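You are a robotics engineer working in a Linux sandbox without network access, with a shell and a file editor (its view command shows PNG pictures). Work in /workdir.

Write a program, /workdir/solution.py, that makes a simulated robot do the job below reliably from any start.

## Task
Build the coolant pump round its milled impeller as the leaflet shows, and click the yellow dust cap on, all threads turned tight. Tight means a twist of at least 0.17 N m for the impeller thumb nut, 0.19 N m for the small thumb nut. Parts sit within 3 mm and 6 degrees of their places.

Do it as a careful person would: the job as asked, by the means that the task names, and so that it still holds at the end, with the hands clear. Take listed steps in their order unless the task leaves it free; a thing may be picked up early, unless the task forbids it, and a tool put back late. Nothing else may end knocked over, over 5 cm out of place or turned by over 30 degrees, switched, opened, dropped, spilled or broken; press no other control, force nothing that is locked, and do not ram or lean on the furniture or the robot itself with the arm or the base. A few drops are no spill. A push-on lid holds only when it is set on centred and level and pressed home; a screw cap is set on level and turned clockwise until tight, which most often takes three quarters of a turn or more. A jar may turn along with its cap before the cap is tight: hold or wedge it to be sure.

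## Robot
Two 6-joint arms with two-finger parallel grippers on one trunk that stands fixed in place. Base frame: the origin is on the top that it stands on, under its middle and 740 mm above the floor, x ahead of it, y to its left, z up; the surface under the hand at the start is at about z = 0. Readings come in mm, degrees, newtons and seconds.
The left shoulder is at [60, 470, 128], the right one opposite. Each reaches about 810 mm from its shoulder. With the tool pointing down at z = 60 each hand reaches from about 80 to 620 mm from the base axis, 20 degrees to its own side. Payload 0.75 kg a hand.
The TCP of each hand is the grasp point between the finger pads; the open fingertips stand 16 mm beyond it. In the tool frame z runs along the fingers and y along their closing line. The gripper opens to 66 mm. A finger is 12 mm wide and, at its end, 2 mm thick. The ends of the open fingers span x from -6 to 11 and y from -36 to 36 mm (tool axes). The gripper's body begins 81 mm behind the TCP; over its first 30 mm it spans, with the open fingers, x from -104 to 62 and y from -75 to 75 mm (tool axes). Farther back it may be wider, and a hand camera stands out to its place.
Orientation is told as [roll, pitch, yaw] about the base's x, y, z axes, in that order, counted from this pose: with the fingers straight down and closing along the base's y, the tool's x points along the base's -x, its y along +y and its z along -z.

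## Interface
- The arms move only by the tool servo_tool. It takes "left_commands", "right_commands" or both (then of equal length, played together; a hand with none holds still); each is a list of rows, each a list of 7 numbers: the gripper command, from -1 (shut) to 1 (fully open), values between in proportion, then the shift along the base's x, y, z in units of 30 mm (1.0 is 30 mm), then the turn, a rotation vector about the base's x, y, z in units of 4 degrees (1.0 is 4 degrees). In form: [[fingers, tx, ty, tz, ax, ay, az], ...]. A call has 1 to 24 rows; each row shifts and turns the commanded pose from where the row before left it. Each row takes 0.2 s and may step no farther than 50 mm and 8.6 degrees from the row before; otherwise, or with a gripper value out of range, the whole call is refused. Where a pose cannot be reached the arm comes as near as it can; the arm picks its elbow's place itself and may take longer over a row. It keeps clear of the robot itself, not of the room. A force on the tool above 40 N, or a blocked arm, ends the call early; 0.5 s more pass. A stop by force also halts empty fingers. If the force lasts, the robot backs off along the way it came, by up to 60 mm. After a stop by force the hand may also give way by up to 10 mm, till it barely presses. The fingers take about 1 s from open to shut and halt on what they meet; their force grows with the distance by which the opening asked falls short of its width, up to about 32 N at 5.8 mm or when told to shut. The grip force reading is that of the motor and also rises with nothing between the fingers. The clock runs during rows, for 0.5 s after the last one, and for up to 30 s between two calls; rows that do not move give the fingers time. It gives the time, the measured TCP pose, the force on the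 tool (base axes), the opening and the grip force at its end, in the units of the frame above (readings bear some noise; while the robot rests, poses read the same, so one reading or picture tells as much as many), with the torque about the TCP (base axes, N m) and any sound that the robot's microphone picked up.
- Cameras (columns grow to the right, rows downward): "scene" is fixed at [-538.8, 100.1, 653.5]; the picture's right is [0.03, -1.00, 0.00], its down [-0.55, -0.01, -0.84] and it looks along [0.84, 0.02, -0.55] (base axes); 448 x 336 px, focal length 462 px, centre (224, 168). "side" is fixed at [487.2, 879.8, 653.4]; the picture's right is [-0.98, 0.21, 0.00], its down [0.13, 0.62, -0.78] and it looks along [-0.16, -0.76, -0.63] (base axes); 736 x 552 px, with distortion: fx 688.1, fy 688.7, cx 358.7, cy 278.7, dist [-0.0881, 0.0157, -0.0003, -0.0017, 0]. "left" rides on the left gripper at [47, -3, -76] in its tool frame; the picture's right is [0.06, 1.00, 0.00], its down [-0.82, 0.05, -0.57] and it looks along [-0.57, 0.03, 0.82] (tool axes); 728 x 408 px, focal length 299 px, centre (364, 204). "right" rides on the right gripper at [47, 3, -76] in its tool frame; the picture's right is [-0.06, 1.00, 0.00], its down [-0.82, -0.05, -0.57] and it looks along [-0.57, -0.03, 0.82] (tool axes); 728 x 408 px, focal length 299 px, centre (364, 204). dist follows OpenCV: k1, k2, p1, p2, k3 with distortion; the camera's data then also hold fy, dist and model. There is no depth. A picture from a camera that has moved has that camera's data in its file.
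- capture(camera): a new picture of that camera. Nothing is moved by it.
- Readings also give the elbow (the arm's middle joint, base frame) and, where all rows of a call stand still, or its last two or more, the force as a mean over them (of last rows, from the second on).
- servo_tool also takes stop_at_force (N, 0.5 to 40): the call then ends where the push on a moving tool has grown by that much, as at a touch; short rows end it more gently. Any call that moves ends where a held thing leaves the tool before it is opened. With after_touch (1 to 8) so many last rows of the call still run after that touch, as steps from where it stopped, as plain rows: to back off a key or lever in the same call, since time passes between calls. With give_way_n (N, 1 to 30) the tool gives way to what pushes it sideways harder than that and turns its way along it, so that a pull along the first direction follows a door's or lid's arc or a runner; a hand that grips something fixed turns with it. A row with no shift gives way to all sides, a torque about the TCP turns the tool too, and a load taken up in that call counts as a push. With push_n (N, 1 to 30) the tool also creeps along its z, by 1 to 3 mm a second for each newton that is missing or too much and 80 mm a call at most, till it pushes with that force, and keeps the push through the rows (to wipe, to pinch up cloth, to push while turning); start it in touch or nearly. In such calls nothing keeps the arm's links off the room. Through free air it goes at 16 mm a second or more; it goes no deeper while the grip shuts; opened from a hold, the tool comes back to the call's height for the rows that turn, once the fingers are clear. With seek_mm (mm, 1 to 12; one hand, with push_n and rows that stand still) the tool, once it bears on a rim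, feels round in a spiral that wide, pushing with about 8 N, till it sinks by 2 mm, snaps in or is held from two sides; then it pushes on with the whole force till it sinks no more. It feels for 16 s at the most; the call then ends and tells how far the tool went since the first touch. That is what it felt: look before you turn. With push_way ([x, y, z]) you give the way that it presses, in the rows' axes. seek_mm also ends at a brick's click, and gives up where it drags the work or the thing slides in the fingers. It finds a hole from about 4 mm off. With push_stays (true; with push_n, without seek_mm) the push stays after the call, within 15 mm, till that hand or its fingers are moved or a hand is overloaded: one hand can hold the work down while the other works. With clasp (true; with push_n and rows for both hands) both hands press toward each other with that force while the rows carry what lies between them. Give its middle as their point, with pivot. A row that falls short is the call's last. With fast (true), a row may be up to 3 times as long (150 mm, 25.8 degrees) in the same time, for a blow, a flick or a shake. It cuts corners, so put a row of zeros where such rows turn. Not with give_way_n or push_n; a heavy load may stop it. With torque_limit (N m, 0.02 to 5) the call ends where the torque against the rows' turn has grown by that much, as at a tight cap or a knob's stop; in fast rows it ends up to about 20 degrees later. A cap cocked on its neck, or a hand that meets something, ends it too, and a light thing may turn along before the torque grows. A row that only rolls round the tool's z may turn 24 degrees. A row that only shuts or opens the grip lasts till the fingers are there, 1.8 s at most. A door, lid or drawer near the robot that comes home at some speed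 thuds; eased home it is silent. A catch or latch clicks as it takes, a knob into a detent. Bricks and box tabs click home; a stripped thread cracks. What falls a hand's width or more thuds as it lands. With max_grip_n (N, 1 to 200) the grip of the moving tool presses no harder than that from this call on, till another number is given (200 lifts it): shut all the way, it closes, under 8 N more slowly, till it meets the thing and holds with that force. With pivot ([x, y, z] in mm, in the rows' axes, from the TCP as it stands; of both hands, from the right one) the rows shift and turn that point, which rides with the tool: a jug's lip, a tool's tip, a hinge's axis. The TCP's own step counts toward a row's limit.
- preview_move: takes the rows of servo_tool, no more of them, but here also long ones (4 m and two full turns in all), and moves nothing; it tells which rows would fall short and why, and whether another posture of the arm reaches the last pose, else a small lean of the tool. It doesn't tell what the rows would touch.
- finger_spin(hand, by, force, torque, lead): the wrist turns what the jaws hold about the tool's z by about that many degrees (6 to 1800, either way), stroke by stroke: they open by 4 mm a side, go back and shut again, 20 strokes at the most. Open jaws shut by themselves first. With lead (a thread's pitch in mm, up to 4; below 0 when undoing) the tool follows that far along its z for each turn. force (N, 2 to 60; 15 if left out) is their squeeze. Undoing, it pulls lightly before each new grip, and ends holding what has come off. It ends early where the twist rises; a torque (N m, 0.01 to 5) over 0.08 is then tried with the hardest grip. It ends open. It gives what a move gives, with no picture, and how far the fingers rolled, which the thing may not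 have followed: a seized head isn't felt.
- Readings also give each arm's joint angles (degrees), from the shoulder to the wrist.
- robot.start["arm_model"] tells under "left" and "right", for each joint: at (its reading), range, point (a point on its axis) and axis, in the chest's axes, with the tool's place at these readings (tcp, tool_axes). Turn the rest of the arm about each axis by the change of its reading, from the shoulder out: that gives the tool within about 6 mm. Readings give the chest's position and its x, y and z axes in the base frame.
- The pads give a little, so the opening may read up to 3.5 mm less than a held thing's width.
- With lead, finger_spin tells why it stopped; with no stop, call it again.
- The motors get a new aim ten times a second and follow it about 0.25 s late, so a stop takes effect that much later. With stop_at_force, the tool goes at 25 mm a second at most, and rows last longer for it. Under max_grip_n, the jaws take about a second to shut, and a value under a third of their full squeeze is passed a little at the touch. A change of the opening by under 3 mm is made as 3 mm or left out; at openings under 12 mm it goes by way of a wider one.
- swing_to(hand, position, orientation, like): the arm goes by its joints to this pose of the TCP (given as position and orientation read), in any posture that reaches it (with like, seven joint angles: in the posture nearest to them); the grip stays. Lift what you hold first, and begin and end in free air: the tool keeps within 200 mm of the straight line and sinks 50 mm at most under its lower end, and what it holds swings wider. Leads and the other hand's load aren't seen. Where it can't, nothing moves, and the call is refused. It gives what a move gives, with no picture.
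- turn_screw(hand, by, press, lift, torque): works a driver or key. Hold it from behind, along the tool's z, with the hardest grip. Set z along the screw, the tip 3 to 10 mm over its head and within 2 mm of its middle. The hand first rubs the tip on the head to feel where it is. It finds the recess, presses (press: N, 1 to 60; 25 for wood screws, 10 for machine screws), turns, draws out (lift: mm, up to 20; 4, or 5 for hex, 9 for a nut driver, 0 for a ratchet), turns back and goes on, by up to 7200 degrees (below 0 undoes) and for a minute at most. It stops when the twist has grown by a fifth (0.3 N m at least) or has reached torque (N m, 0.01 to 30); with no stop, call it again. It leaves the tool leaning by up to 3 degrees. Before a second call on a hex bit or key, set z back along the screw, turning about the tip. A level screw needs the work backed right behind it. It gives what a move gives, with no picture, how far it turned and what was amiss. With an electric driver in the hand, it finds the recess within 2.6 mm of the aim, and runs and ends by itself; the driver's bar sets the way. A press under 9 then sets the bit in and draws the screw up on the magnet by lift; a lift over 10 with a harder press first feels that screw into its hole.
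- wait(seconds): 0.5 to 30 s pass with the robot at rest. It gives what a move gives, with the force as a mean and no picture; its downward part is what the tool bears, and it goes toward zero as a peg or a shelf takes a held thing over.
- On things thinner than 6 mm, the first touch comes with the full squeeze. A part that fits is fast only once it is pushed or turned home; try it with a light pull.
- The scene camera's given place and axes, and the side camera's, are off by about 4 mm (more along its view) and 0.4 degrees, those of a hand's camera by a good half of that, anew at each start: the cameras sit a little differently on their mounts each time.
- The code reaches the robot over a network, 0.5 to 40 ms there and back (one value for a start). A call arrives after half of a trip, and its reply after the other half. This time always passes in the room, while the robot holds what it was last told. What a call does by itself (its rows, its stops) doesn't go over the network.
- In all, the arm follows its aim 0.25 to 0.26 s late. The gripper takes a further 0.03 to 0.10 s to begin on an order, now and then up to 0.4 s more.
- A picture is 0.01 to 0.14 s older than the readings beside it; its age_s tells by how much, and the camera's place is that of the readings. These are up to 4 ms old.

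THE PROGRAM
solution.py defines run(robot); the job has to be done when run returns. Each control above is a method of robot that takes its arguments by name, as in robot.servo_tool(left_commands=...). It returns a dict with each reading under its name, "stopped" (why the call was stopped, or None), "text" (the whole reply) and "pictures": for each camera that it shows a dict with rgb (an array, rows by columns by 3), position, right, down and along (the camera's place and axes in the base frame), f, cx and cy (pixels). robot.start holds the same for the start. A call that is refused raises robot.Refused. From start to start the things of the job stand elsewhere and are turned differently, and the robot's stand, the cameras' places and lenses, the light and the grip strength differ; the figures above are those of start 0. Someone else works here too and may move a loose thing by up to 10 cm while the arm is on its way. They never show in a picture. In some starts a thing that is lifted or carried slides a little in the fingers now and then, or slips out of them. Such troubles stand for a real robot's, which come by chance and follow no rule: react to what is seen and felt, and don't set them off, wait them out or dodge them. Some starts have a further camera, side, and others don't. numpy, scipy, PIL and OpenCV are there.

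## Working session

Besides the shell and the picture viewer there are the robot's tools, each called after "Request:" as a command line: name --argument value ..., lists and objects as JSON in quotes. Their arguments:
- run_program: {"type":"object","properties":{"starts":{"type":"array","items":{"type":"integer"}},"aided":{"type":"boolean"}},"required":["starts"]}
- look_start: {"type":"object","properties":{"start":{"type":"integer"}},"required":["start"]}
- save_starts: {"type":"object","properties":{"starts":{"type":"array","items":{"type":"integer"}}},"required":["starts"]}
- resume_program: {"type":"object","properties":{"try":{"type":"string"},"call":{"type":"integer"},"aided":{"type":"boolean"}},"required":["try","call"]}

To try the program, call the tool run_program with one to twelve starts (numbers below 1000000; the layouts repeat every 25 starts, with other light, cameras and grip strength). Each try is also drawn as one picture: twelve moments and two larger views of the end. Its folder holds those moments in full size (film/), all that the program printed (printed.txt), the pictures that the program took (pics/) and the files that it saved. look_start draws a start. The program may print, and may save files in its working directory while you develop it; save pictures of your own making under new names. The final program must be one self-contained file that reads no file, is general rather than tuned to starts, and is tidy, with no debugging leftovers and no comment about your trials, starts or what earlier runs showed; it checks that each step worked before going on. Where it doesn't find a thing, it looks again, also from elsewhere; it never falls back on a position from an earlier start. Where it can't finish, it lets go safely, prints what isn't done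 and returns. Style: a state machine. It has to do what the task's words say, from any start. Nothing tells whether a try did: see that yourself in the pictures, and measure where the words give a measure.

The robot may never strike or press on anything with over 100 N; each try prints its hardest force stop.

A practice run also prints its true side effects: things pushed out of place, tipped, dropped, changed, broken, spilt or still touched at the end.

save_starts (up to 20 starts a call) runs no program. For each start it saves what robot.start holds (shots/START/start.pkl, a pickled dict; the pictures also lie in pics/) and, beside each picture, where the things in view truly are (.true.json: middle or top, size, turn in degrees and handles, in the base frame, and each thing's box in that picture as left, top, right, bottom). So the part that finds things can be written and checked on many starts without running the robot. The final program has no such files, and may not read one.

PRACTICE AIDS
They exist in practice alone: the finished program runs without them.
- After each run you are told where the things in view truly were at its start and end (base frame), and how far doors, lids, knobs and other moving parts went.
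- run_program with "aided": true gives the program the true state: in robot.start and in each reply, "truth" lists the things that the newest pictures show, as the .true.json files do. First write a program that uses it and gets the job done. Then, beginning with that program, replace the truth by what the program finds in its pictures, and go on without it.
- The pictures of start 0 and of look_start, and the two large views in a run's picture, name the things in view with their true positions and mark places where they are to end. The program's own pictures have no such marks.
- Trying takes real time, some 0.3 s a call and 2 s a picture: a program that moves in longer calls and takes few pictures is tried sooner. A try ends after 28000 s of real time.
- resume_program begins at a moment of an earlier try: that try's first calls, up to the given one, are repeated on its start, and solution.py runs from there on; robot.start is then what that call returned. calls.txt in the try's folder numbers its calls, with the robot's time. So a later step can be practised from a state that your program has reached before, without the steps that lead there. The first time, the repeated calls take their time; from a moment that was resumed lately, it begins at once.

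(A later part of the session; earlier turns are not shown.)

```bash
cd /workdir; cat dev/h_exp.py dev/x_lab.py dev/x_two.py dev/lib.py dev/build.sh
```

```text
# experiment helpers (aided)
import pickle,time
np.set_printoptions(suppress=True,precision=2,linewidth=200)
KINDS={'shaft seal':SEAL,'bronze spacer':SPACER,'milled impeller':IMPELLER,'dowel pin':PIN,'pump casing':CASING,'inlet cover':COVER,'impeller thumb nut':IMPELLER_NUT,'dust cap':CAP,'small thumb nut':NUT,'pump pedestal':PEDESTAL,'dowel holder':HOLDER}
class Spy:
    def __init__(s,robot): s.r=robot; s.start=robot.start; s.Refused=robot.Refused; s.truth=robot.start.get('truth'); s.n=0; s.pics=[]
    def __getattr__(s,name):
        f=getattr(s.r,name)
        def g(**k):
            r=f(**k); s.n+=1; s.last=r
            if r.get('truth'): s.truth=r['truth']
            return r
        return g
class _P(pickle.Pickler):
    def persistent_id(s,o):
        if isinstance(o,Spy): return ('robot',)
        if isinstance(o,Kind): return ('kind',o.name)
        if isinstance(o,type) and globals().get(o.__name__) is o and o.__module__==__name__: return ('class',o.__name__)
class _U(pickle.Unpickler):
    def persistent_load(s,p):
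        if p[0]=='robot': return s.robot
        if p[0]=='kind': return [k for k in globals().values() if isinstance(k,Kind) and k.name==p[1]][0]
        return globals()[p[1]]
def checkpoint(robot,name,obj):
    with open(f'ck_{name}.pkl','wb') as f: _P(f).dump((robot.n,robot.truth,obj))
    print(f'== checkpoint {name} at call {robot.n}')
def restore(robot,path):
    u=_U(open(path,'rb')); u.robot=spy=Spy(robot); spy.n,spy.truth,obj=u.load(); return obj
def level(T): return pose(T[:3,3],righting(T[:3,2])@T[:3,:3])
def grasp_pose(point,turn,tilt=0,tip=TIP): return pose(point,rot_z(turn)@DOWN@rot([0,tilt,0]))@pose(-np.array(tip))
class Lab:
    def __init__(s,robot):
        s.robot=robot=Spy(robot); s.cal=Calibration(); s.arms={h:Arm(robot,h,s.cal) for h in MOUNTS}; s.room=Room(s.arms.values())
        s.th={}
        for t in robot.truth:
            c=t['centre']
            if t['name']=='leaflet':
                T=pose([c[0],c[1],0],rot_z(t['yaw']))
                s.room.fixtures+=[(solid(boxes=[(0,0,0,212,4,0,308)]),T@pose([0,-96,0],rot([-30,0,0]))),(solid(boxes=[(0,250,0,900,100,0,1200)]),T)]
            elif t['name'] in KINDS:
                k=KINDS[t['name']]; th=Thing(k,pose([c[0],c[1],t['foot_top_z'][0]],rot_z(t['yaw']))); s.th.setdefault(k,[]).append(th); s.room.things.append(th)
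        s.ped=s.th[PEDESTAL][0]; s.cal.pedestal_anew(s.ped.T); s.log=[]
        for a in s.arms.values(): print('mount',a.find_mount(Picture(robot.start['pictures'][a.hand])) if a.hand in robot.start['pictures'] and a.width>60 else a.find_mount(a.look()))
    def say(s,*a): print(f'[{s.robot.n}]',*a)
    def tell(s,name,where=''):
        for t in s.robot.truth:
            if t['name']==name: s.say('   truth',where,name,carry(inverse(s.truth_ped()),t['centre']),'yaw',t['yaw'],'tilt',t['tilt'],t['foot_top_z'])
    def truth_ped(s):
        t=[t for t in s.robot.truth if t['name']=='pump pedestal'][0]; return pose([*t['centre'][:2],0],rot_z(t['yaw']))
    def travel(s,arm,T):
        path,gap=s.room.route(arm,arm.angles_for(T) if T.ndim==2 else T); ok=arm.follow(path)
        if not ok or gap<10: s.say('travel',ok,gap,arm.reply['text'][:200] if not ok else '')
    def park(s,arm):
        sh=arm.linkage.shoulder; b=-45*np.sign(sh[1])
        s.travel(arm,pose(sh*[1,1,0]+polar(210,b,250),rot_z(b)@DOWN))
    def look(s,arm):
        pic=arm.look(); s.log.append(dict(n=s.robot.n,hand=arm.hand,camera=pic.camera,mount=arm.mount,width=arm.width,angles=arm.angles,truth=s.robot.truth,ped=s.cal.pedestal(),held=arm.held,data={k:v for k,v in s.robot.last['pictures'][arm.hand].items()})); return pic
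    def see_ped(s,arm,pic,reach=0):
        T=inverse(pic.camera)@s.cal.pedestal(); scr=[(arm.load.shape,inverse(arm.mount)@arm.held)] if arm.load else []
        f=pic.search(s.ped.shape,T,(30,30,10,5,5,8),reach,turns=(-6,-3,0,3,6),screens=scr) if reach else pic.fit(s.ped.shape,T,(5,5,5,2,2,2),screens=scr)
        ok=f.share>.35 and s.cal.learn(arm,f,60); s.ped.T=s.cal.pedestal(); assert f.share>.25 or 'Fake' in str(s.robot.r),f.share
        if reach or not ok or arm.surprise>8: s.say(f' ped share {f.share:.2f} n {f.count:.0f} surprise {getattr(arm,"surprise",0):.1f}',step_between(T,f.T)); return ok
    def calibrate(s,arm):
        c=s.ped.T[:3,3]; b=bearing(c-arm.linkage.shoulder); d=norm((c-arm.linkage.shoulder)[:2])
        for k,turn in enumerate((0,70,-70)):
            s.travel(arm,pose(c-polar(max(d-520,0),b)-polar(60,b+turn)+[0,0,185],rot_z(b+turn)@DOWN))
            s.see_ped(arm,s.look(arm),60 if k==0 else 15)
        s.say('offsets',s.cal.errors(arm)[0],s.cal.pedestal()[:2,3],bearing(s.cal.pedestal()[:3,0]))
    def spot(s,arm,th,reach,turns=(0,)):
        pic=s.look(arm); T=inverse(pic.camera)@th.T
        if th.kind is PIN:
            ho=s.th[HOLDER][0]; pins=[p for p in s.th[PIN] if p in s.room.things]; sh=ho.shape; xs=[25*np.sign(carry(inverse(ho.T),p.T[:3,3])[0]) for p in pins]
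            for x in xs: sh=sh.joined(PIN.shape,0,4,(x,0))
            U=inverse(pic.camera)@ho.T; g=pic.search(sh,U,(20,20,2,.4,.4,10),reach,(-6,-3,0,3,6)); ho.T=level(pic.camera@g.T)
            for p,x in zip(pins,xs): p.T=ho.T@pose([x,0,4])
            T=inverse(pic.camera)@th.T; f=pic.fit(th.shape,T,(.6,.6,.2,2,2,.1),(2.5,1.5,1.5),screens=[(ho.shape,g.T)])
            s.say(f' spot holder share {g.share:.2f}',step_between(U,g.T),f'pin {f.share:.2f}',step_between(T,f.T)); th.T=pic.camera@f.T; return f
        f=pic.search(th.shape,T,(20,20,2,.4,.4,10 if th.kind.period else .1),reach,turns,tries=3 if len(turns)<10 else 6)
        s.say(f' spot {th.kind.name} share {f.share:.2f}',step_between(T,f.T)); th.T=level(pic.camera@f.T); return f
    def choose(s,arm,poses,width,but=(),load=True,lifts=(0,20,45)):
        best=None
        for key,T in poses:
            q=np.array([arm.angles_for(shifted(T,[0,0,z])) for z in lifts])
            if not arm.allows(q).all(): continue
            g=s.room.clearance(arm,q,width,but,load).min(); v=min(g,12)-abs(q[0,5])/40
            if best is None or v>best[0]: best=(v,key,g,q[0])
        s.say(' choose gap',round(best[2],1),best[3]); return best[1]
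    def in_hand(s,arm,pic,spread=(2,.6,2,3,3,3),reaches=(6,3,1.5,1.5)):
        th=arm.load; back=inverse(arm.mount); T=back@arm.held
        R=arm.held[:3,:3]; sp=np.r_[np.sqrt((R.T**2)@np.square(spread[:3])),spread[3:]]
        if not th.kind.period: sp[5]=.1
        f=pic.fit(th.shape,T,sp,reaches); arm.held=arm.mount@f.T
        s.say(f' held share {f.share:.2f} grip at',carry(arm.held,[0,0,th.kind.grip_z]),'axis',np.degrees(arm.held[:2,2]),'step',step_between(T,f.T),'w',arm.width); return f
    def sink(s,arm,T,point,least=1.):
        m=arm.miss(T,point); m[2]=min(m[2],-least); arm.creep(m)
    def pick(s,arm,th,grasps=None,tip=TIP,opening=None,turns=(0,),keep=lambda G:True):
        k=th.kind; opening=opening or min(66,k.width+22)
        grasps=grasps or [grasp_pose([0,0,k.grip_z],t,0,tip) for t in range(0,360,15)]
        but=[th]+(s.th[HOLDER] if k is PIN else [])
        G=s.choose(arm,[(G,th.T@G) for G in grasps if keep(G)],opening,but); deep=k.height-k.grip_z
        arm.opening=66; s.travel(arm,shifted(th.T@G,[0,0,deep+(50 if k.radius<30 else 90)]))
        s.spot(arm,th,30,turns)
        if len(turns)>1:
            G=s.choose(arm,[(G,th.T@G) for G in grasps if keep(G)],opening,but); s.travel(arm,shifted(th.T@G,[0,0,deep+50])); s.spot(arm,th,10)
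        arm.opening=opening; arm.glide(shifted(th.T@G,[0,0,deep+22]))
        s.sink(arm,shifted(th.T@G,[0,0,deep+10]),tip); s.spot(arm,th,6)
        for h in (deep+3,deep/2+1,2.5,0.3): s.sink(arm,shifted(th.T@G,[0,0,h]),tip,.3); s.say('  sink',h,step_between(shifted(th.T@G,[0,0,h]),arm.pose))
        arm.grip(0,k.squeeze); assert arm.width>3; s.say(' gripped',arm.width,arm.reply[arm.hand+'_grasp_force'],arm.force)
        arm.load,arm.held=th,inverse(arm.pose)@th.T
        arm.held[1,3]-=carry(arm.held,carry(G,tip))[1]
        s.in_hand(arm,s.look(arm))
        arm.rise(arm.pose[2,3]+50,8); s.in_hand(arm,s.look(arm),(2,.6,2,5,5,3),(10,6,3,1.5,1.5)); s.tell([n for n,q in KINDS.items() if q is k][0],'lifted')
    def align(s,arm,seat,turns,entry,opening=None):
        """seat: pose of the part in the pedestal frame; entry: height of its foot above the seat where it meets"""
        k=arm.load.kind
        seat=s.choose(arm,[(seat@pose(axes=rot_z(t)),s.ped.T@seat@pose(axes=rot_z(t))@inverse(arm.held)) for t in turns],opening or arm.width+8,load=False)
        goal=lambda h: s.cal.pedestal()@pose([0,0,h])@seat@inverse(arm.held)
        top=max(entry+40,STUD_TOP+20-seat[2,3])
        s.travel(arm,goal(top)); pic=s.look(arm); s.in_hand(arm,pic,(1,.5,1,2,2,2)); s.see_ped(arm,pic,15)
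        def off(h): s.say(' off',h,-arm.miss(goal(entry+h),arm.held[:3,3])@rot_z(arm.angles[0]),rotvec((arm.pose@inverse(goal(0)))[:3,:3]))
        for attempt in range(3):
            arm.glide(goal(entry+28)); off(28); arm.glide(goal(entry+20)); off(20)
            for h in (14,9,5,2):
                s.sink(arm,goal(entry+h),arm.held[:3,3])
                if h<10: s.see_ped(arm,s.look(arm))
                off(h)
            if norm(arm.miss(goal(entry),arm.held[:3,3])[:2])<1.15: break
            arm.glide(goal(entry+38))
        return goal,seat
    def lower(s,arm,goal,entry,end,step=8,stuck_max=2):
        stuck=0; height=lambda: -arm.miss(goal(0),arm.held[:3,3])[2]
        while height()>end+.4:
            h0=height(); d=3 if h0>entry-4 or h0<6 else min(step,h0-3); m=arm.miss(goal(0),arm.held[:3,3])*(1 if h0>entry else 0); m[2]=-d; ok=arm.creep(m)
            s.say('  lower',d,-arm.miss(goal(0),arm.held[:3,3])@rot_z(arm.angles[0]),arm.force,arm.width,'' if ok else arm.reply['stopped'])
            if h0-height()<.35*d:
                stuck+=1
                if stuck>=stuck_max: break
            else: stuck=0
        return height()
    def release(s,arm,extra=8,lift=70):
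        arm.grip(arm.width+extra); th=arm.load; arm.load=None; arm.rise(max(arm.pose[2,3]+30,145)); s.look(arm); s.tell([n for n,k in KINDS.items() if k is th.kind][0],'released')
    def fitted(s,th,seat):
        s.room.things.remove(th); s.ped.shape=s.ped.shape.joined(th.shape,bearing(seat[:3,0]),seat[2,3],seat[:2,3],.5)
    def save(s): pickle.dump(s.log,open('log.pkl','wb'))
CASING.grip_z=29
name=lambda k:[n for n,q in KINDS.items() if q is k][0]
def put(L,arm,th,seat,turns,entry,end=-6,**o):
    goal,seat=L.align(arm,seat,turns,entry)
    L.lower(arm,goal,entry,end,**o); L.look(arm); L.tell(name(th.kind)); return seat
def screw(L,arm,th,seat,pitch):
    k=th.kind; tip=TIP*[0,1,1]
    def show(tag): L.say(tag,'tip',carry(inverse(L.ped.T@seat),carry(arm.pose,tip)),'tilt',round(180-tilt_of(arm.pose),1),'j6',arm.angles[5].round(1),'w',arm.width,'F',arm.force,'Tq %.3f'%arm.torque,'slack',arm.slack,(arm.reply['stopped'] or '')[:50],[l for l in arm.reply['text'].split('\n') if 'sound' in l])
    def tr():
        L.look(arm); c=carry(L.ped.T@seat,[0,0,8]); t=min([t for t in L.robot.truth if t['name']==name(k)],key=lambda t:norm(t['centre']-c)); L.say('    truth',t['foot_top_z'],t['yaw'],'ped',L.truth_ped()[:2,3],bearing(L.truth_ped()[:3,0]))
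    show('start'); print('lead',arm.lead); foot=carry(inverse(L.ped.T@seat),(arm.pose@arm.held)[:3,3])[2]
    by=140-arm.angles[5]; arm.twist(by,torque_limit=.12); show('first'); foot-=by/360*pitch
    arm.relax(); show('relax'); print('lead',arm.lead); arm.load=None
    for n in range(20):
        arm.grip(k.width+9); arm.twist(-135-arm.angles[5])
        m=carry(L.ped.T@seat,[0,0,max(foot,0)+k.grip_z])-carry(arm.pose,tip)
        if norm(m)>1.5: show(' back'); arm.creep(m); arm.relax()
        arm.grip(0); show('shut')
        ok=arm.twist(270,torque_limit=.12); show('turn'); tr(); foot-=.75*pitch
        if not ok: break
    checkpoint(L.robot,'snug%d'%L.robot.n,L)
    for n in range(14):
        if arm.angles[5]>165: break
        arm.twist(2); L.say('more',arm.angles[5].round(1),arm.lead[5].round(2),'Tq %.3f'%arm.torque,arm.width,[l for l in arm.reply['text'].split('\n') if 'sound' in l])
        if arm.torque>.3: break
    tr(); arm.relax(); arm.load=th; L.release(arm); L.fitted(th,seat)
def s_first(L,left,right):
    L.park(right); L.calibrate(left)
    for kind,z in ((SEAL,40),(SPACER,49)):
        th=L.th[kind][0]; L.pick(left,th); seat=put(L,left,th,pose([0,0,z]),range(0,360,10),SHAFT_TOP-z,step=20,stuck_max=1); L.release(left); L.fitted(th,seat)
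    L.park(left); L.calibrate(right)
    for th,a in zip(L.th[PIN],HOLES):
        L.pick(right,th); seat=put(L,right,th,pose(polar(HOLE_CIRCLE,a,26)),range(0,360,10),14,-8); L.release(right); L.fitted(th,seat)
    L.park(right)
    th=L.th[IMPELLER][0]; L.pick(left,th,turns=range(0,60,5)); seat=put(L,left,th,pose([0,0,58]),range(30,390,60),SHAFT_TOP-58,step=5); L.release(left); L.fitted(th,seat)
    L.park(left)
    th=L.th[IMPELLER_NUT][0]; L.pick(right,th,tip=TIP*[0,1,1]); put(L,right,th,pose([0,0,89]),range(0,360,10),SHAFT_TOP-89,stuck_max=1)
def s_spin(L,left,right):
    screw(L,right,right.load,pose([0,0,89]),1.25); L.park(right)
def s_casepick(L,left,right):
    th=L.th[CASING][0]; grasps=[grasp_pose(polar(34,a,CASING.grip_z),a+t) for a in range(0,360,60) for t in(90,-90)]
    ok=lambda G:abs(left.angles_for(L.ped.T@pose([0,0,60])@G)[5])<120 and left.allows(left.angles_for(L.ped.T@pose([0,0,120])@G))
    L.pick(left,th,grasps,turns=range(0,360,5),keep=ok,opening=28)
def s_casing(L,left,right):
    th=left.load; seat=put(L,left,th,pose([0,0,40]),[0],61,step=6); L.release(left,5); L.fitted(th,seat); L.park(left)
def s_cover(L,left,right):
    th=L.th[COVER][0]; L.pick(right,th,turns=range(0,120,5)); seat=put(L,right,th,pose([0,0,80]),[0,120,240],21,step=5); L.release(right); L.fitted(th,seat)
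def s_nut(L,left,right):
    th=L.th[NUT][1]; L.pick(right,th,tip=TIP*[0,1,1]); seat=put(L,right,th,pose(polar(53,90,88)),range(0,360,10),13,stuck_max=1); screw(L,right,th,seat,1.)
def s_cap(L,left,right):
    th=L.th[CAP][0]; L.pick(right,th); seat=put(L,right,th,pose([0,0,107]),range(0,360,10),11,stuck_max=3); print(right.reply['text']); L.release(right)
STAGES=[s_first,s_spin,s_casepick,s_casing,s_cover,s_nut,s_cap]
def run(robot):
    L=restore(robot,FROM) if FROM else Lab(robot); L.log=[]
    try:
        for st in STAGES[FIRST:]:
            st(L,L.arms['left'],L.arms['right']); log,L.log=L.log,[]; checkpoint(L.robot,st.__name__,L); L.log=log
    finally: L.save()
import sys,glob,pickle,json,time
sys.path.insert(0,'/workdir/tmp')
for _f in sorted(glob.glob('/workdir/src/*.py')): exec(compile(open(_f).read(),_f,'exec'))
np.set_printoptions(suppress=True,precision=2,linewidth=190)
from mont import mont
def overlay(pic,items,s=2,box=None,gam=1.):
    im=cv2.resize(pic.rgb[:,:,::-1],None,fx=s,fy=s,interpolation=cv2.INTER_CUBIC)
    if gam!=1: im=cv2.convertScaleAbs((im/255.)**gam*255)
    for it in items:
        sh,T=it[:2]; scr=it[2] if len(it)>2 else ()
        _,P,uv,n,w=pic.visible_edges(sh,T,scr)
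        if not len(uv): continue
        off,st,br=pic.find_edges(uv,n,1.5)
        for p,o,t in zip(uv,off,st):
            cv2.circle(im,tuple(int(x) for x in np.round(((p+.5)*s-.5)*16)),int(16*max(1,s/3)),(0,255,0) if abs(o)<.8 and t>3 else (0,0,255),-1,cv2.LINE_AA,4)
    if box: im=im[int(box[1]*s):int(box[3]*s),int(box[0]*s):int(box[2]*s)]
    return im
def read_pose(r,h): return pose(r[h+'_position'],Rotation.from_euler('xyz',r[h+'_orientation'],degrees=True).as_matrix()@DOWN)
def shape_fit(make,par,free,views,rounds=6,reach=(3,2,1.5,1.5,1.5,1.5),spread=(30,30,30,8,8,8),sig=2.,verbose=True):
    """views: list of [pic,T,extra]; joint GN over shape params and poses"""
    par=dict(par); p0=dict(par)
    for it in range(rounds):
        A=np.eye(len(free))/sig**2; bb=np.array([(p0[k]-par[k])/sig**2 for k in free]); sc=[]
        for v in views:
            pic=v[0]; ex=v[2:] ; sh=make(par,*ex)
            f=pic.fit(sh,v[1],spread,reaches=(reach[min(it,len(reach)-1)],)); v[1]=T=f.T; sc.append(f.share)
            idx,P,uv,n,w=pic.visible_edges(sh,T); r=reach[min(it,len(reach)-1)]
            if len(idx)<8: continue
            off,st,br=pic.find_edges(uv,n,r); eye=inverse(T)[:3,3]
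            Js=[]
            for k in free:
                P2=make({**par,k:par[k]+.01},*ex).edges(eye)[0][idx]; Js.append(((pic.project(carry(T,P2))-uv)*n).sum(1)/.01)
            Jp=[((pic.project(carry(nudge(T,np.eye(6)[i]*.01),P))-uv)*n).sum(1)/.01 for i in range(6)]+[-br]
            Js=np.array(Js).T; Jp=np.array(Jp).T
            W=w*st**2/(st**2+9)/(1+(off/(r/2.5))**2)**2/.25
            Hp=Jp.T@(Jp*W[:,None])+np.diag(1/np.r_[spread,.25]**2); C=Js.T@(Jp*W[:,None]); Hi=np.linalg.inv(Hp)
            A+=Js.T@(Js*W[:,None])-C@Hi@C.T; bb+=Js.T@(W*off)-C@Hi@(Jp.T@(W*off))
        d=np.linalg.solve(A,bb)
        for k,x in zip(free,d): par[k]+=x
    if verbose:
        sd=np.sqrt(np.diag(np.linalg.inv(A)))
        print('share',np.round(sc,2)); print(', '.join(f'{k}={par[k]:.2f}±{s:.2f}' for k,s in zip(free,sd)))
    return par
#!/bin/bash
# build.sh [extra files]: concatenates the sources (and an experiment) into solution.py
cd /workdir; cat src/*.py "$@" > solution.py; python3 -c "import ast;ast.parse(open('solution.py').read())"
```

```bash
cd /workdir; ls start0/pics shots shots/0 shots/0/pics; ls runs; ls tmp | head -100; cat tmp/fake.py; cat tmp/mont.py; cat tmp/c1.py
```

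```text
shots:
0
1
10
11
12
13
14
15
16
17
18
19
2
20
21
22
23
24
3
4
5
6
7
8
9

shots/0:
pics
start.pkl

shots/0/pics:
000_left.json
000_left.png
000_left.true.json
000_right.json
000_right.png
000_right.true.json
000_scene.json
000_scene.png
000_scene.true.json
000_side.json
000_side.png
000_side.true.json

start0/pics:
000_left.json
000_left.png
000_right.json
000_right.png
000_scene.json
000_scene.png
000_side.json
000_side.png
003_start0
004_start0
005_start0
006_start0
006_start14
006_start4
007_start0
007_start14
007_start4
008_start14
009_start14
010_start14
011_start14
012_start14
013_start14
014_start14
014_start4
a.png
allviews.pkl
b.png
ba.py
c1.py
cal.pkl
ck_s_cap.pkl
ck_s_casepick.pkl
ck_s_casing.pkl
ck_s_cover.pkl
ck_s_first.pkl
ck_s_nut.pkl
ck_s_spin.pkl
ck_snug377.pkl
ck_snug655.pkl
fake.py
fing.py
fing2.py
fr.py
fr2.py
fr3.py
fr4.py
fr5.py
g1.png
g1.py
k1.py
k2.py
k3.py
k4.py
log.pkl
mont.py
pedviews.pkl
r1.py
t1.py
t10.py
t11.py
t12.py
t13.py
t14.py
t15.py
t2.py
t3.py
t4.py
t5.py
t6.py
t7.py
t8.py
t9.py
truth.pkl
v1.png
v1.py
v2.py
z.py
# dry run of the planning parts against a kinematic stand-in
import sys,pickle,json,numpy as np
from scipy.spatial.transform import Rotation as R
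sys.path.insert(0,'/workdir'); import solution as S
class Fake:
    class Refused(Exception): pass
    def __init__(s,n):
        s.start=pickle.load(open(f'/workdir/shots/{n}/start.pkl','rb')); s.start['truth']=pickle.load(open('/workdir/tmp/truth.pkl','rb'))[n]; s.st={k:v for k,v in s.start.items()}
    def servo_tool(s,**k):
        for h in('left','right'):
            rows=k.get(h+'_commands')
            if not rows: continue
            assert len(rows)<=24
            p=np.array(s.st[h+'_position'],float); r=R.from_euler('xyz',s.st[h+'_orientation'],degrees=True)
            for row in rows:
                assert np.linalg.norm(row[1:4])*30<=50 and np.linalg.norm(row[4:])*4<=(24 if np.linalg.norm(row[1:4])<1e-6 and np.linalg.norm(np.cross(row[4:],r.as_matrix()[:,2]))<.03*np.linalg.norm(row[4:]) else 8.6) and abs(row[0])<=1,row
                p=p+30*np.array(row[1:4]); r=R.from_rotvec(4*np.array(row[4:]),degrees=True)*r
            s.st[h+'_position']=p; s.st[h+'_orientation']=r.as_euler('xyz',degrees=True); s.st[h+'_width']=max(33*(rows[-1][0]+1),20)
        return {**s.st,'stopped':None,'text':''}
    def capture(s,camera): return {'pictures':s.start['pictures'],'truth':s.start['truth']}
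    def __getattr__(s,n): return lambda **k:{**s.st,'stopped':None,'text':''}
import os; os.chdir('/workdir/tmp'); S.run(Fake(int(sys.argv[1])))
import sys,cv2,numpy as np,glob,os
def mont(files,out,cols,scale=1.0,labels=None):
    ims=[cv2.imread(f) if isinstance(f,str) else f for f in files]
    h=max(i.shape[0] for i in ims); w=max(i.shape[1] for i in ims)
    rows=(len(ims)+cols-1)//cols
    M=np.zeros((rows*h,cols*w,3),np.uint8)
    for k,i in enumerate(ims):
        i=i.copy()
        l=labels[k] if labels else (files[k][-28:] if isinstance(files[k],str) else str(k))
        cv2.putText(i,l,(3,12),cv2.FONT_HERSHEY_SIMPLEX,0.45,(0,0,255),1)
        M[k//cols*h:k//cols*h+i.shape[0],k%cols*w:k%cols*w+i.shape[1]]=i
    if scale!=1: M=cv2.resize(M,None,fx=scale,fy=scale,interpolation=cv2.INTER_AREA if scale<1 else cv2.INTER_CUBIC)
    cv2.imwrite(out,M)
if __name__=='__main__':
    mont(sys.argv[4:],sys.argv[1],int(sys.argv[2]),float(sys.argv[3]))
import sys; sys.path.insert(0,'/workdir/dev')
from lib import *
from collections import defaultdict
def logs(rgb):
    g=np.log(cv2.GaussianBlur(rgb.astype(np.float32),(0,0),.7)+12)
    return np.dstack([g.mean(2),g[...,0]-g[...,1],g[...,2]-g[...,1]])
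D=defaultdict(list)
for n in range(25):
    s=pickle.load(open(f'/workdir/shots/{n}/start.pkl','rb'))
    for cam,d in s['pictures'].items():
        c=logs(d['rgb']); m=(c[...,1]>.1)&(c[...,1]<.45)&(c[...,2]<-.08)&(c[...,2]>-.55)&(c[...,0]>4.1); t=np.median(c[m],0)
        D['table '+cam].append(np.r_[t,np.percentile(c[m][:,1],[3,97])-t[1],np.percentile(c[m][:,2],[3,97])-t[2]])
        if cam in('scene','side'): continue
        for th in json.load(open(f'/workdir/shots/{n}/pics/000_{cam}.true.json'))['things']:
            if 'box' not in th: continue
            l,u,r,b=th['box']
            if min(r-l,b-u)<10 or l==0 or u==0 or r>=728: continue
            w,h=(r-l)//5,(b-u)//5; P=(c[u+h:b-h,l+w:r-w]-t).reshape(-1,3)
            D[th['name']].append(np.r_[np.percentile(P[:,0],[15,50,85]),np.percentile(P[:,1],[15,50,85]),np.percentile(P[:,2],[15,50,85])])
for k,v in D.items():
    v=np.array(v); print(k,len(v)); print('   min',v.min(0),'\n   med',np.median(v,0),'\n   max',v.max(0))
```

View /workdir/start0/pics/000_side.png

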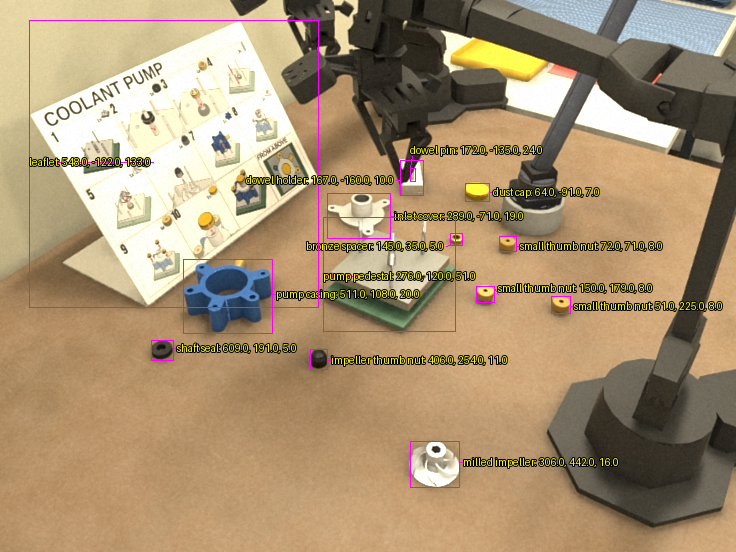

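```bash
cd /workdir; python3 tmp/mont.py tmp/a.png 5 0.85 $(for i in $(seq 0 24); do echo shots/$i/pics/000_scene.png; done); python3 - <<'E'
import pickle,numpy as np
T=pickle.load(open('tmp/truth.pkl','rb'))
for n in range(25):
    s=pickle.load(open(f'shots/{n}/start.pkl','rb'))
    L=[t for t in T[n] if t['name']=='leaflet']
    print(n,list(s['pictures']),np.round(s['pictures']['scene']['position']),[(np.round(t['centre'][:2]).tolist(),t['yaw']) for t in L],np.round(s['left_position']),np.round(s['right_position']), round(s['arm_model']['left']['point'][1][1]))
E
```

```text
0 ['scene', 'right', 'left', 'side'] [-539.  100.  654.] [([548.0, -122.0], -135.0)] [301. 187. 256.] [ 339. -104.  254.] 470
1 ['scene', 'right', 'left', 'side'] [-480.   81.  942.] [([497.0, -170.0], -137.0)] [264. 326. 349.] [ 301. -470.  327.] 470
2 ['scene', 'right', 'left', 'side'] [-364. -290.  846.] [([583.0, -119.0], -134.0)] [322. 149. 254.] [344. -86. 253.] 470
3 ['scene', 'right', 'left', 'side'] [-577.  118.  773.] [([556.0, -76.0], -145.0)] [339. 104. 253.] [ 291. -202.  297.] 470
4 ['scene', 'right', 'left', 'side'] [ 691.  879. 1034.] [([572.0, -205.0], -136.0)] [311. 170. 291.] [341. -96. 253.] 470
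5 ['scene', 'right', 'left', 'side'] [711. 682. 756.] [([587.0, -129.0], -141.0)] [396. 470. 251.] [ 336. -362.  256.] 470
6 ['scene', 'right', 'left', 'side'] [-401. -297.  865.] [([535.0, -145.0], -128.0)] [397. 469. 283.] [ 318. -323.  287.] 470
7 ['scene', 'right', 'left', 'side'] [-355. -175.  846.] [([565.0, -203.0], -136.0)] [326. 138. 254.] [ 258. -133.  301.] 470
8 ['scene', 'right', 'left', 'side'] [345. 840. 736.] [([589.0, -112.0], -132.0)] [312. 169. 255.] [346. -77. 253.] 470
9 ['scene', 'right', 'left', 'side'] [-852.    9.  956.] [([471.0, -145.0], -136.0)] [363. 328. 255.] [ 301. -470.  326.] 470
10 ['scene', 'right', 'left', 'side'] [-778. -200.  987.] [([599.0, -182.0], -137.0)] [324. 145. 255.] [341. -96. 254.] 470
11 ['scene', 'right', 'left', 'side'] [797. 391. 862.] [([625.0, -87.0], -136.0)] [349. 366. 290.] [290. -16. 254.] 470
12 ['scene', 'right', 'left', 'side'] [-509. -176.  746.] [([547.0, -202.0], -138.0)] [351.  52. 252.] [ 278. -220.  298.] 470
13 ['scene', 'right', 'left', 'side'] [611. 731. 671.] [([551.0, -170.0], -143.0)] [348.  67. 253.] [ 257. -135.  299.] 470
14 ['scene', 'right', 'left', 'side'] [-496. -376.  808.] [([573.0, -198.0], -135.0)] [300. 471. 314.] [ 283. -214.  318.] 470
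15 ['scene', 'right', 'left', 'side'] [-157.  690. 1212.] [([665.0, 138.0], -88.0)] [307. 177. 255.] [ 336. -112.  254.] 470
16 ['scene', 'right', 'left', 'side'] [-235.  696. 1260.] [([691.0, 93.0], -90.0)] [347.  74. 253.] [ 302. -186.  277.] 470
17 ['scene', 'right', 'left', 'side'] [-801. -178.  804.] [([479.0, -179.0], -141.0)] [337. 112. 253.] [ 326. -136.  254.] 470
18 ['scene', 'right', 'left', 'side'] [-523.  -87.  639.] [([475.0, -148.0], -139.0)] [303. 184. 297.] [342. -95. 254.] 470
19 ['scene', 'right', 'left', 'side'] [549. 752. 778.] [([570.0, -103.0], -138.0)] [338. 107. 254.] [ 320. -153.  254.] 470
20 ['scene', 'right', 'left', 'side'] [-296.  167.  943.] [([434.0, -174.0], -146.0)] [329. 335. 255.] [290. -16. 253.] 470
21 ['scene', 'right', 'left', 'side'] [-562. -274.  728.] [([559.0, -198.0], -138.0)] [300. 470. 326.] [ 290. -302.  355.] 470
22 ['scene', 'right', 'left', 'side'] [-491.  -50.  715.] [([563.0, -190.0], -136.0)] [324. 144. 254.] [ 330. -128.  254.] 470
23 ['scene', 'right', 'left', 'side'] [-223.  628.  728.] [([690.0, 71.0], -90.0)] [313. 165. 254.] [ 331. -127.  254.] 470
24 ['scene', 'right', 'left', 'side'] [613. 767. 643.] [([678.0, -47.0], -88.0)] [346.  77. 253.] [ 269. -230.  331.] 470
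```

View /workdir/tmp/a.png

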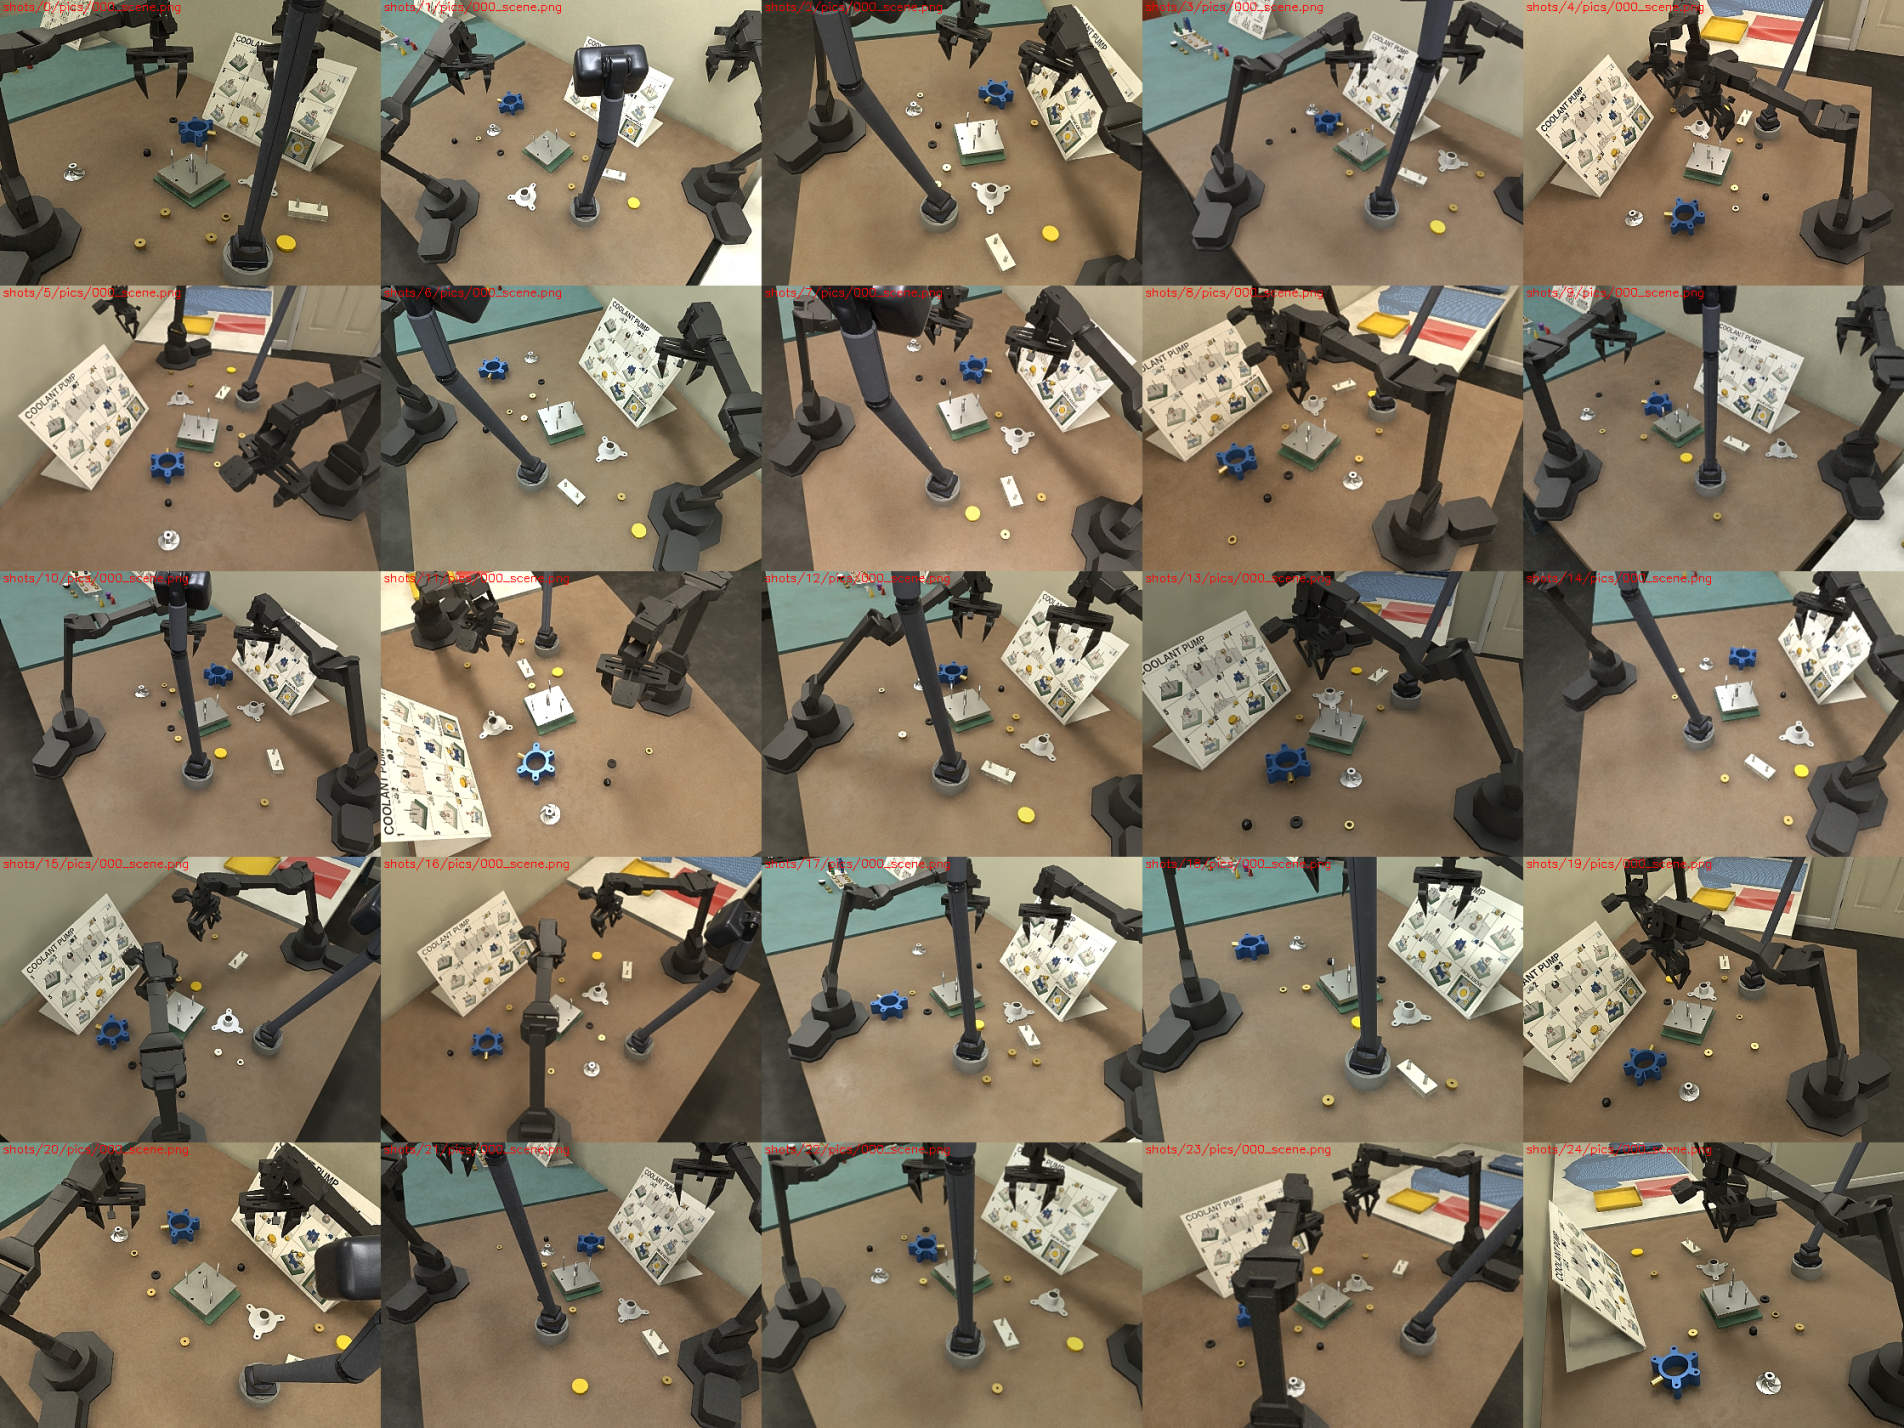

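```bash
cd /workdir; df -h . | tail -1; python3 -c "
import json
d=json.load(open('shots/0/pics/000_side.true.json')); print(d.keys()); 
for t in d['things'][:30]: print(t)
"; ls runs/013_start14 runs/013_start14/pics | head -40; python3 - <<'E'
import pickle
v=pickle.load(open('/workdir/tmp/allviews.pkl','rb')); print(len(v),[type(x) for x in v[0]], v[0][0], v[0][1].keys())
from collections import Counter; print(Counter(x[0] for x in v))
E
```

```text
/dev/vda        252G  2.7G   79G   4% /
dict_keys(['time_s', 'things'])
{'name': 'shaft seal', 'centre': [609.0, 191.0, 5.0], 'size': [28.0, 28.0, 9.0], 'yaw': 0.0, 'tilt': 0, 'foot_top_z': [0.0, 9.0], 'box': [151, 340, 173, 360]}
{'name': 'bronze spacer', 'centre': [145.0, 35.0, 5.0], 'size': [21.0, 21.0, 9.0], 'yaw': -26.0, 'tilt': 0, 'foot_top_z': [0.0, 9.0], 'box': [450, 233, 462, 245]}
{'name': 'milled impeller', 'centre': [306.0, 442.0, 16.0], 'size': [56.0, 56.0, 31.0], 'yaw': -29.0, 'tilt': 0, 'foot_top_z': [0.0, 31.0], 'box': [410, 441, 459, 487]}
{'name': 'dowel pin', 'centre': [172.0, -135.0, 24.0], 'size': [8.0, 8.0, 40.0], 'yaw': -101.0, 'tilt': 0, 'foot_top_z': [4.0, 44.0], 'box': [410, 168, 415, 181]}
{'name': 'dowel pin', 'centre': [162.0, -184.0, 24.0], 'size': [8.0, 8.0, 40.0], 'yaw': -101.0, 'tilt': 0, 'foot_top_z': [4.0, 44.0]}
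{'name': 'pump casing', 'centre': [511.0, 108.0, 20.0], 'size': [115.0, 124.0, 40.0], 'yaw': -141.0, 'tilt': 0, 'foot_top_z': [0.0, 40.0], 'box': [183, 259, 272, 333]}
{'name': 'inlet cover', 'centre': [289.0, -71.0, 19.0], 'size': [111.0, 100.0, 38.0], 'yaw': -121.0, 'tilt': 0, 'foot_top_z': [0.0, 38.0], 'box': [327, 193, 390, 238]}
{'name': 'impeller thumb nut', 'centre': [406.0, 254.0, 11.0], 'size': [22.0, 22.0, 21.0], 'yaw': -31.0, 'tilt': 0, 'foot_top_z': [0.0, 21.0], 'box': [310, 349, 327, 369]}
{'name': 'dust cap', 'centre': [64.0, -91.0, 7.0], 'size': [41.0, 41.0, 13.0], 'yaw': 64.0, 'tilt': 0, 'foot_top_z': [0.0, 13.0], 'box': [465, 183, 489, 201]}
{'name': 'small thumb nut', 'centre': [72.0, 71.0, 8.0], 'size': [25.0, 25.0, 16.0], 'yaw': 156.0, 'tilt': 0, 'foot_top_z': [0.0, 16.0], 'box': [499, 236, 516, 251]}
{'name': 'small thumb nut', 'centre': [150.0, 179.0, 8.0], 'size': [25.0, 25.0, 16.0], 'yaw': -86.0, 'tilt': 0, 'foot_top_z': [0.0, 16.0], 'box': [476, 286, 494, 302]}
{'name': 'small thumb nut', 'centre': [51.0, 225.0, 8.0], 'size': [25.0, 25.0, 16.0], 'yaw': 68.0, 'tilt': 0, 'foot_top_z': [0.0, 16.0], 'box': [551, 296, 570, 313]}
{'name': 'pump pedestal', 'centre': [276.0, 120.0, 51.0], 'size': [160.0, 136.0, 101.0], 'yaw': -135.0, 'tilt': 0, 'foot_top_z': [0.0, 101.0], 'box': [323, 217, 455, 331]}
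{'name': 'leaflet', 'centre': [548.0, -122.0, 133.0], 'size': [420.0, 193.0, 265.0], 'yaw': -135.0, 'tilt': 0, 'foot_top_z': [0.0, 265.0], 'box': [29, 20, 318, 307]}
{'name': 'dowel holder', 'centre': [167.0, -160.0, 10.0], 'size': [90.0, 36.0, 20.0], 'yaw': -101.0, 'tilt': 0, 'foot_top_z': [0.0, 20.0], 'box': [400, 160, 423, 195]}
runs/013_start14:
calls.txt
ck_s_casepick.pkl
ck_s_casing.pkl
ck_s_cover.pkl
ck_s_first.pkl
ck_s_nut.pkl
ck_s_spin.pkl
ck_snug301.pkl
ck_snug462.pkl
film
film.png
log.pkl
pics
printed.txt
solution.py

runs/013_start14/pics:
000_left.json
000_left.png
000_right.json
000_right.png
000_scene.json
000_scene.png
000_side.json
000_side.png
004_left.json
004_left.png
006_left.json
006_left.png
010_left.json
010_left.png
014_left.json
014_left.png
018_left.json
018_left.png
025_left.json
025_left.png
027_left.json
027_left.png
136 [<class 'str'>, <class 'dict'>, <class 'dict'>, <class 'numpy.ndarray'>, <class 'numpy.ndarray'>, <class 'list'>] 004_start0 dict_keys(['left'])
Counter({'004_start0': 40, '006_start0': 32, '006_start4': 32, '006_start14': 32})
```

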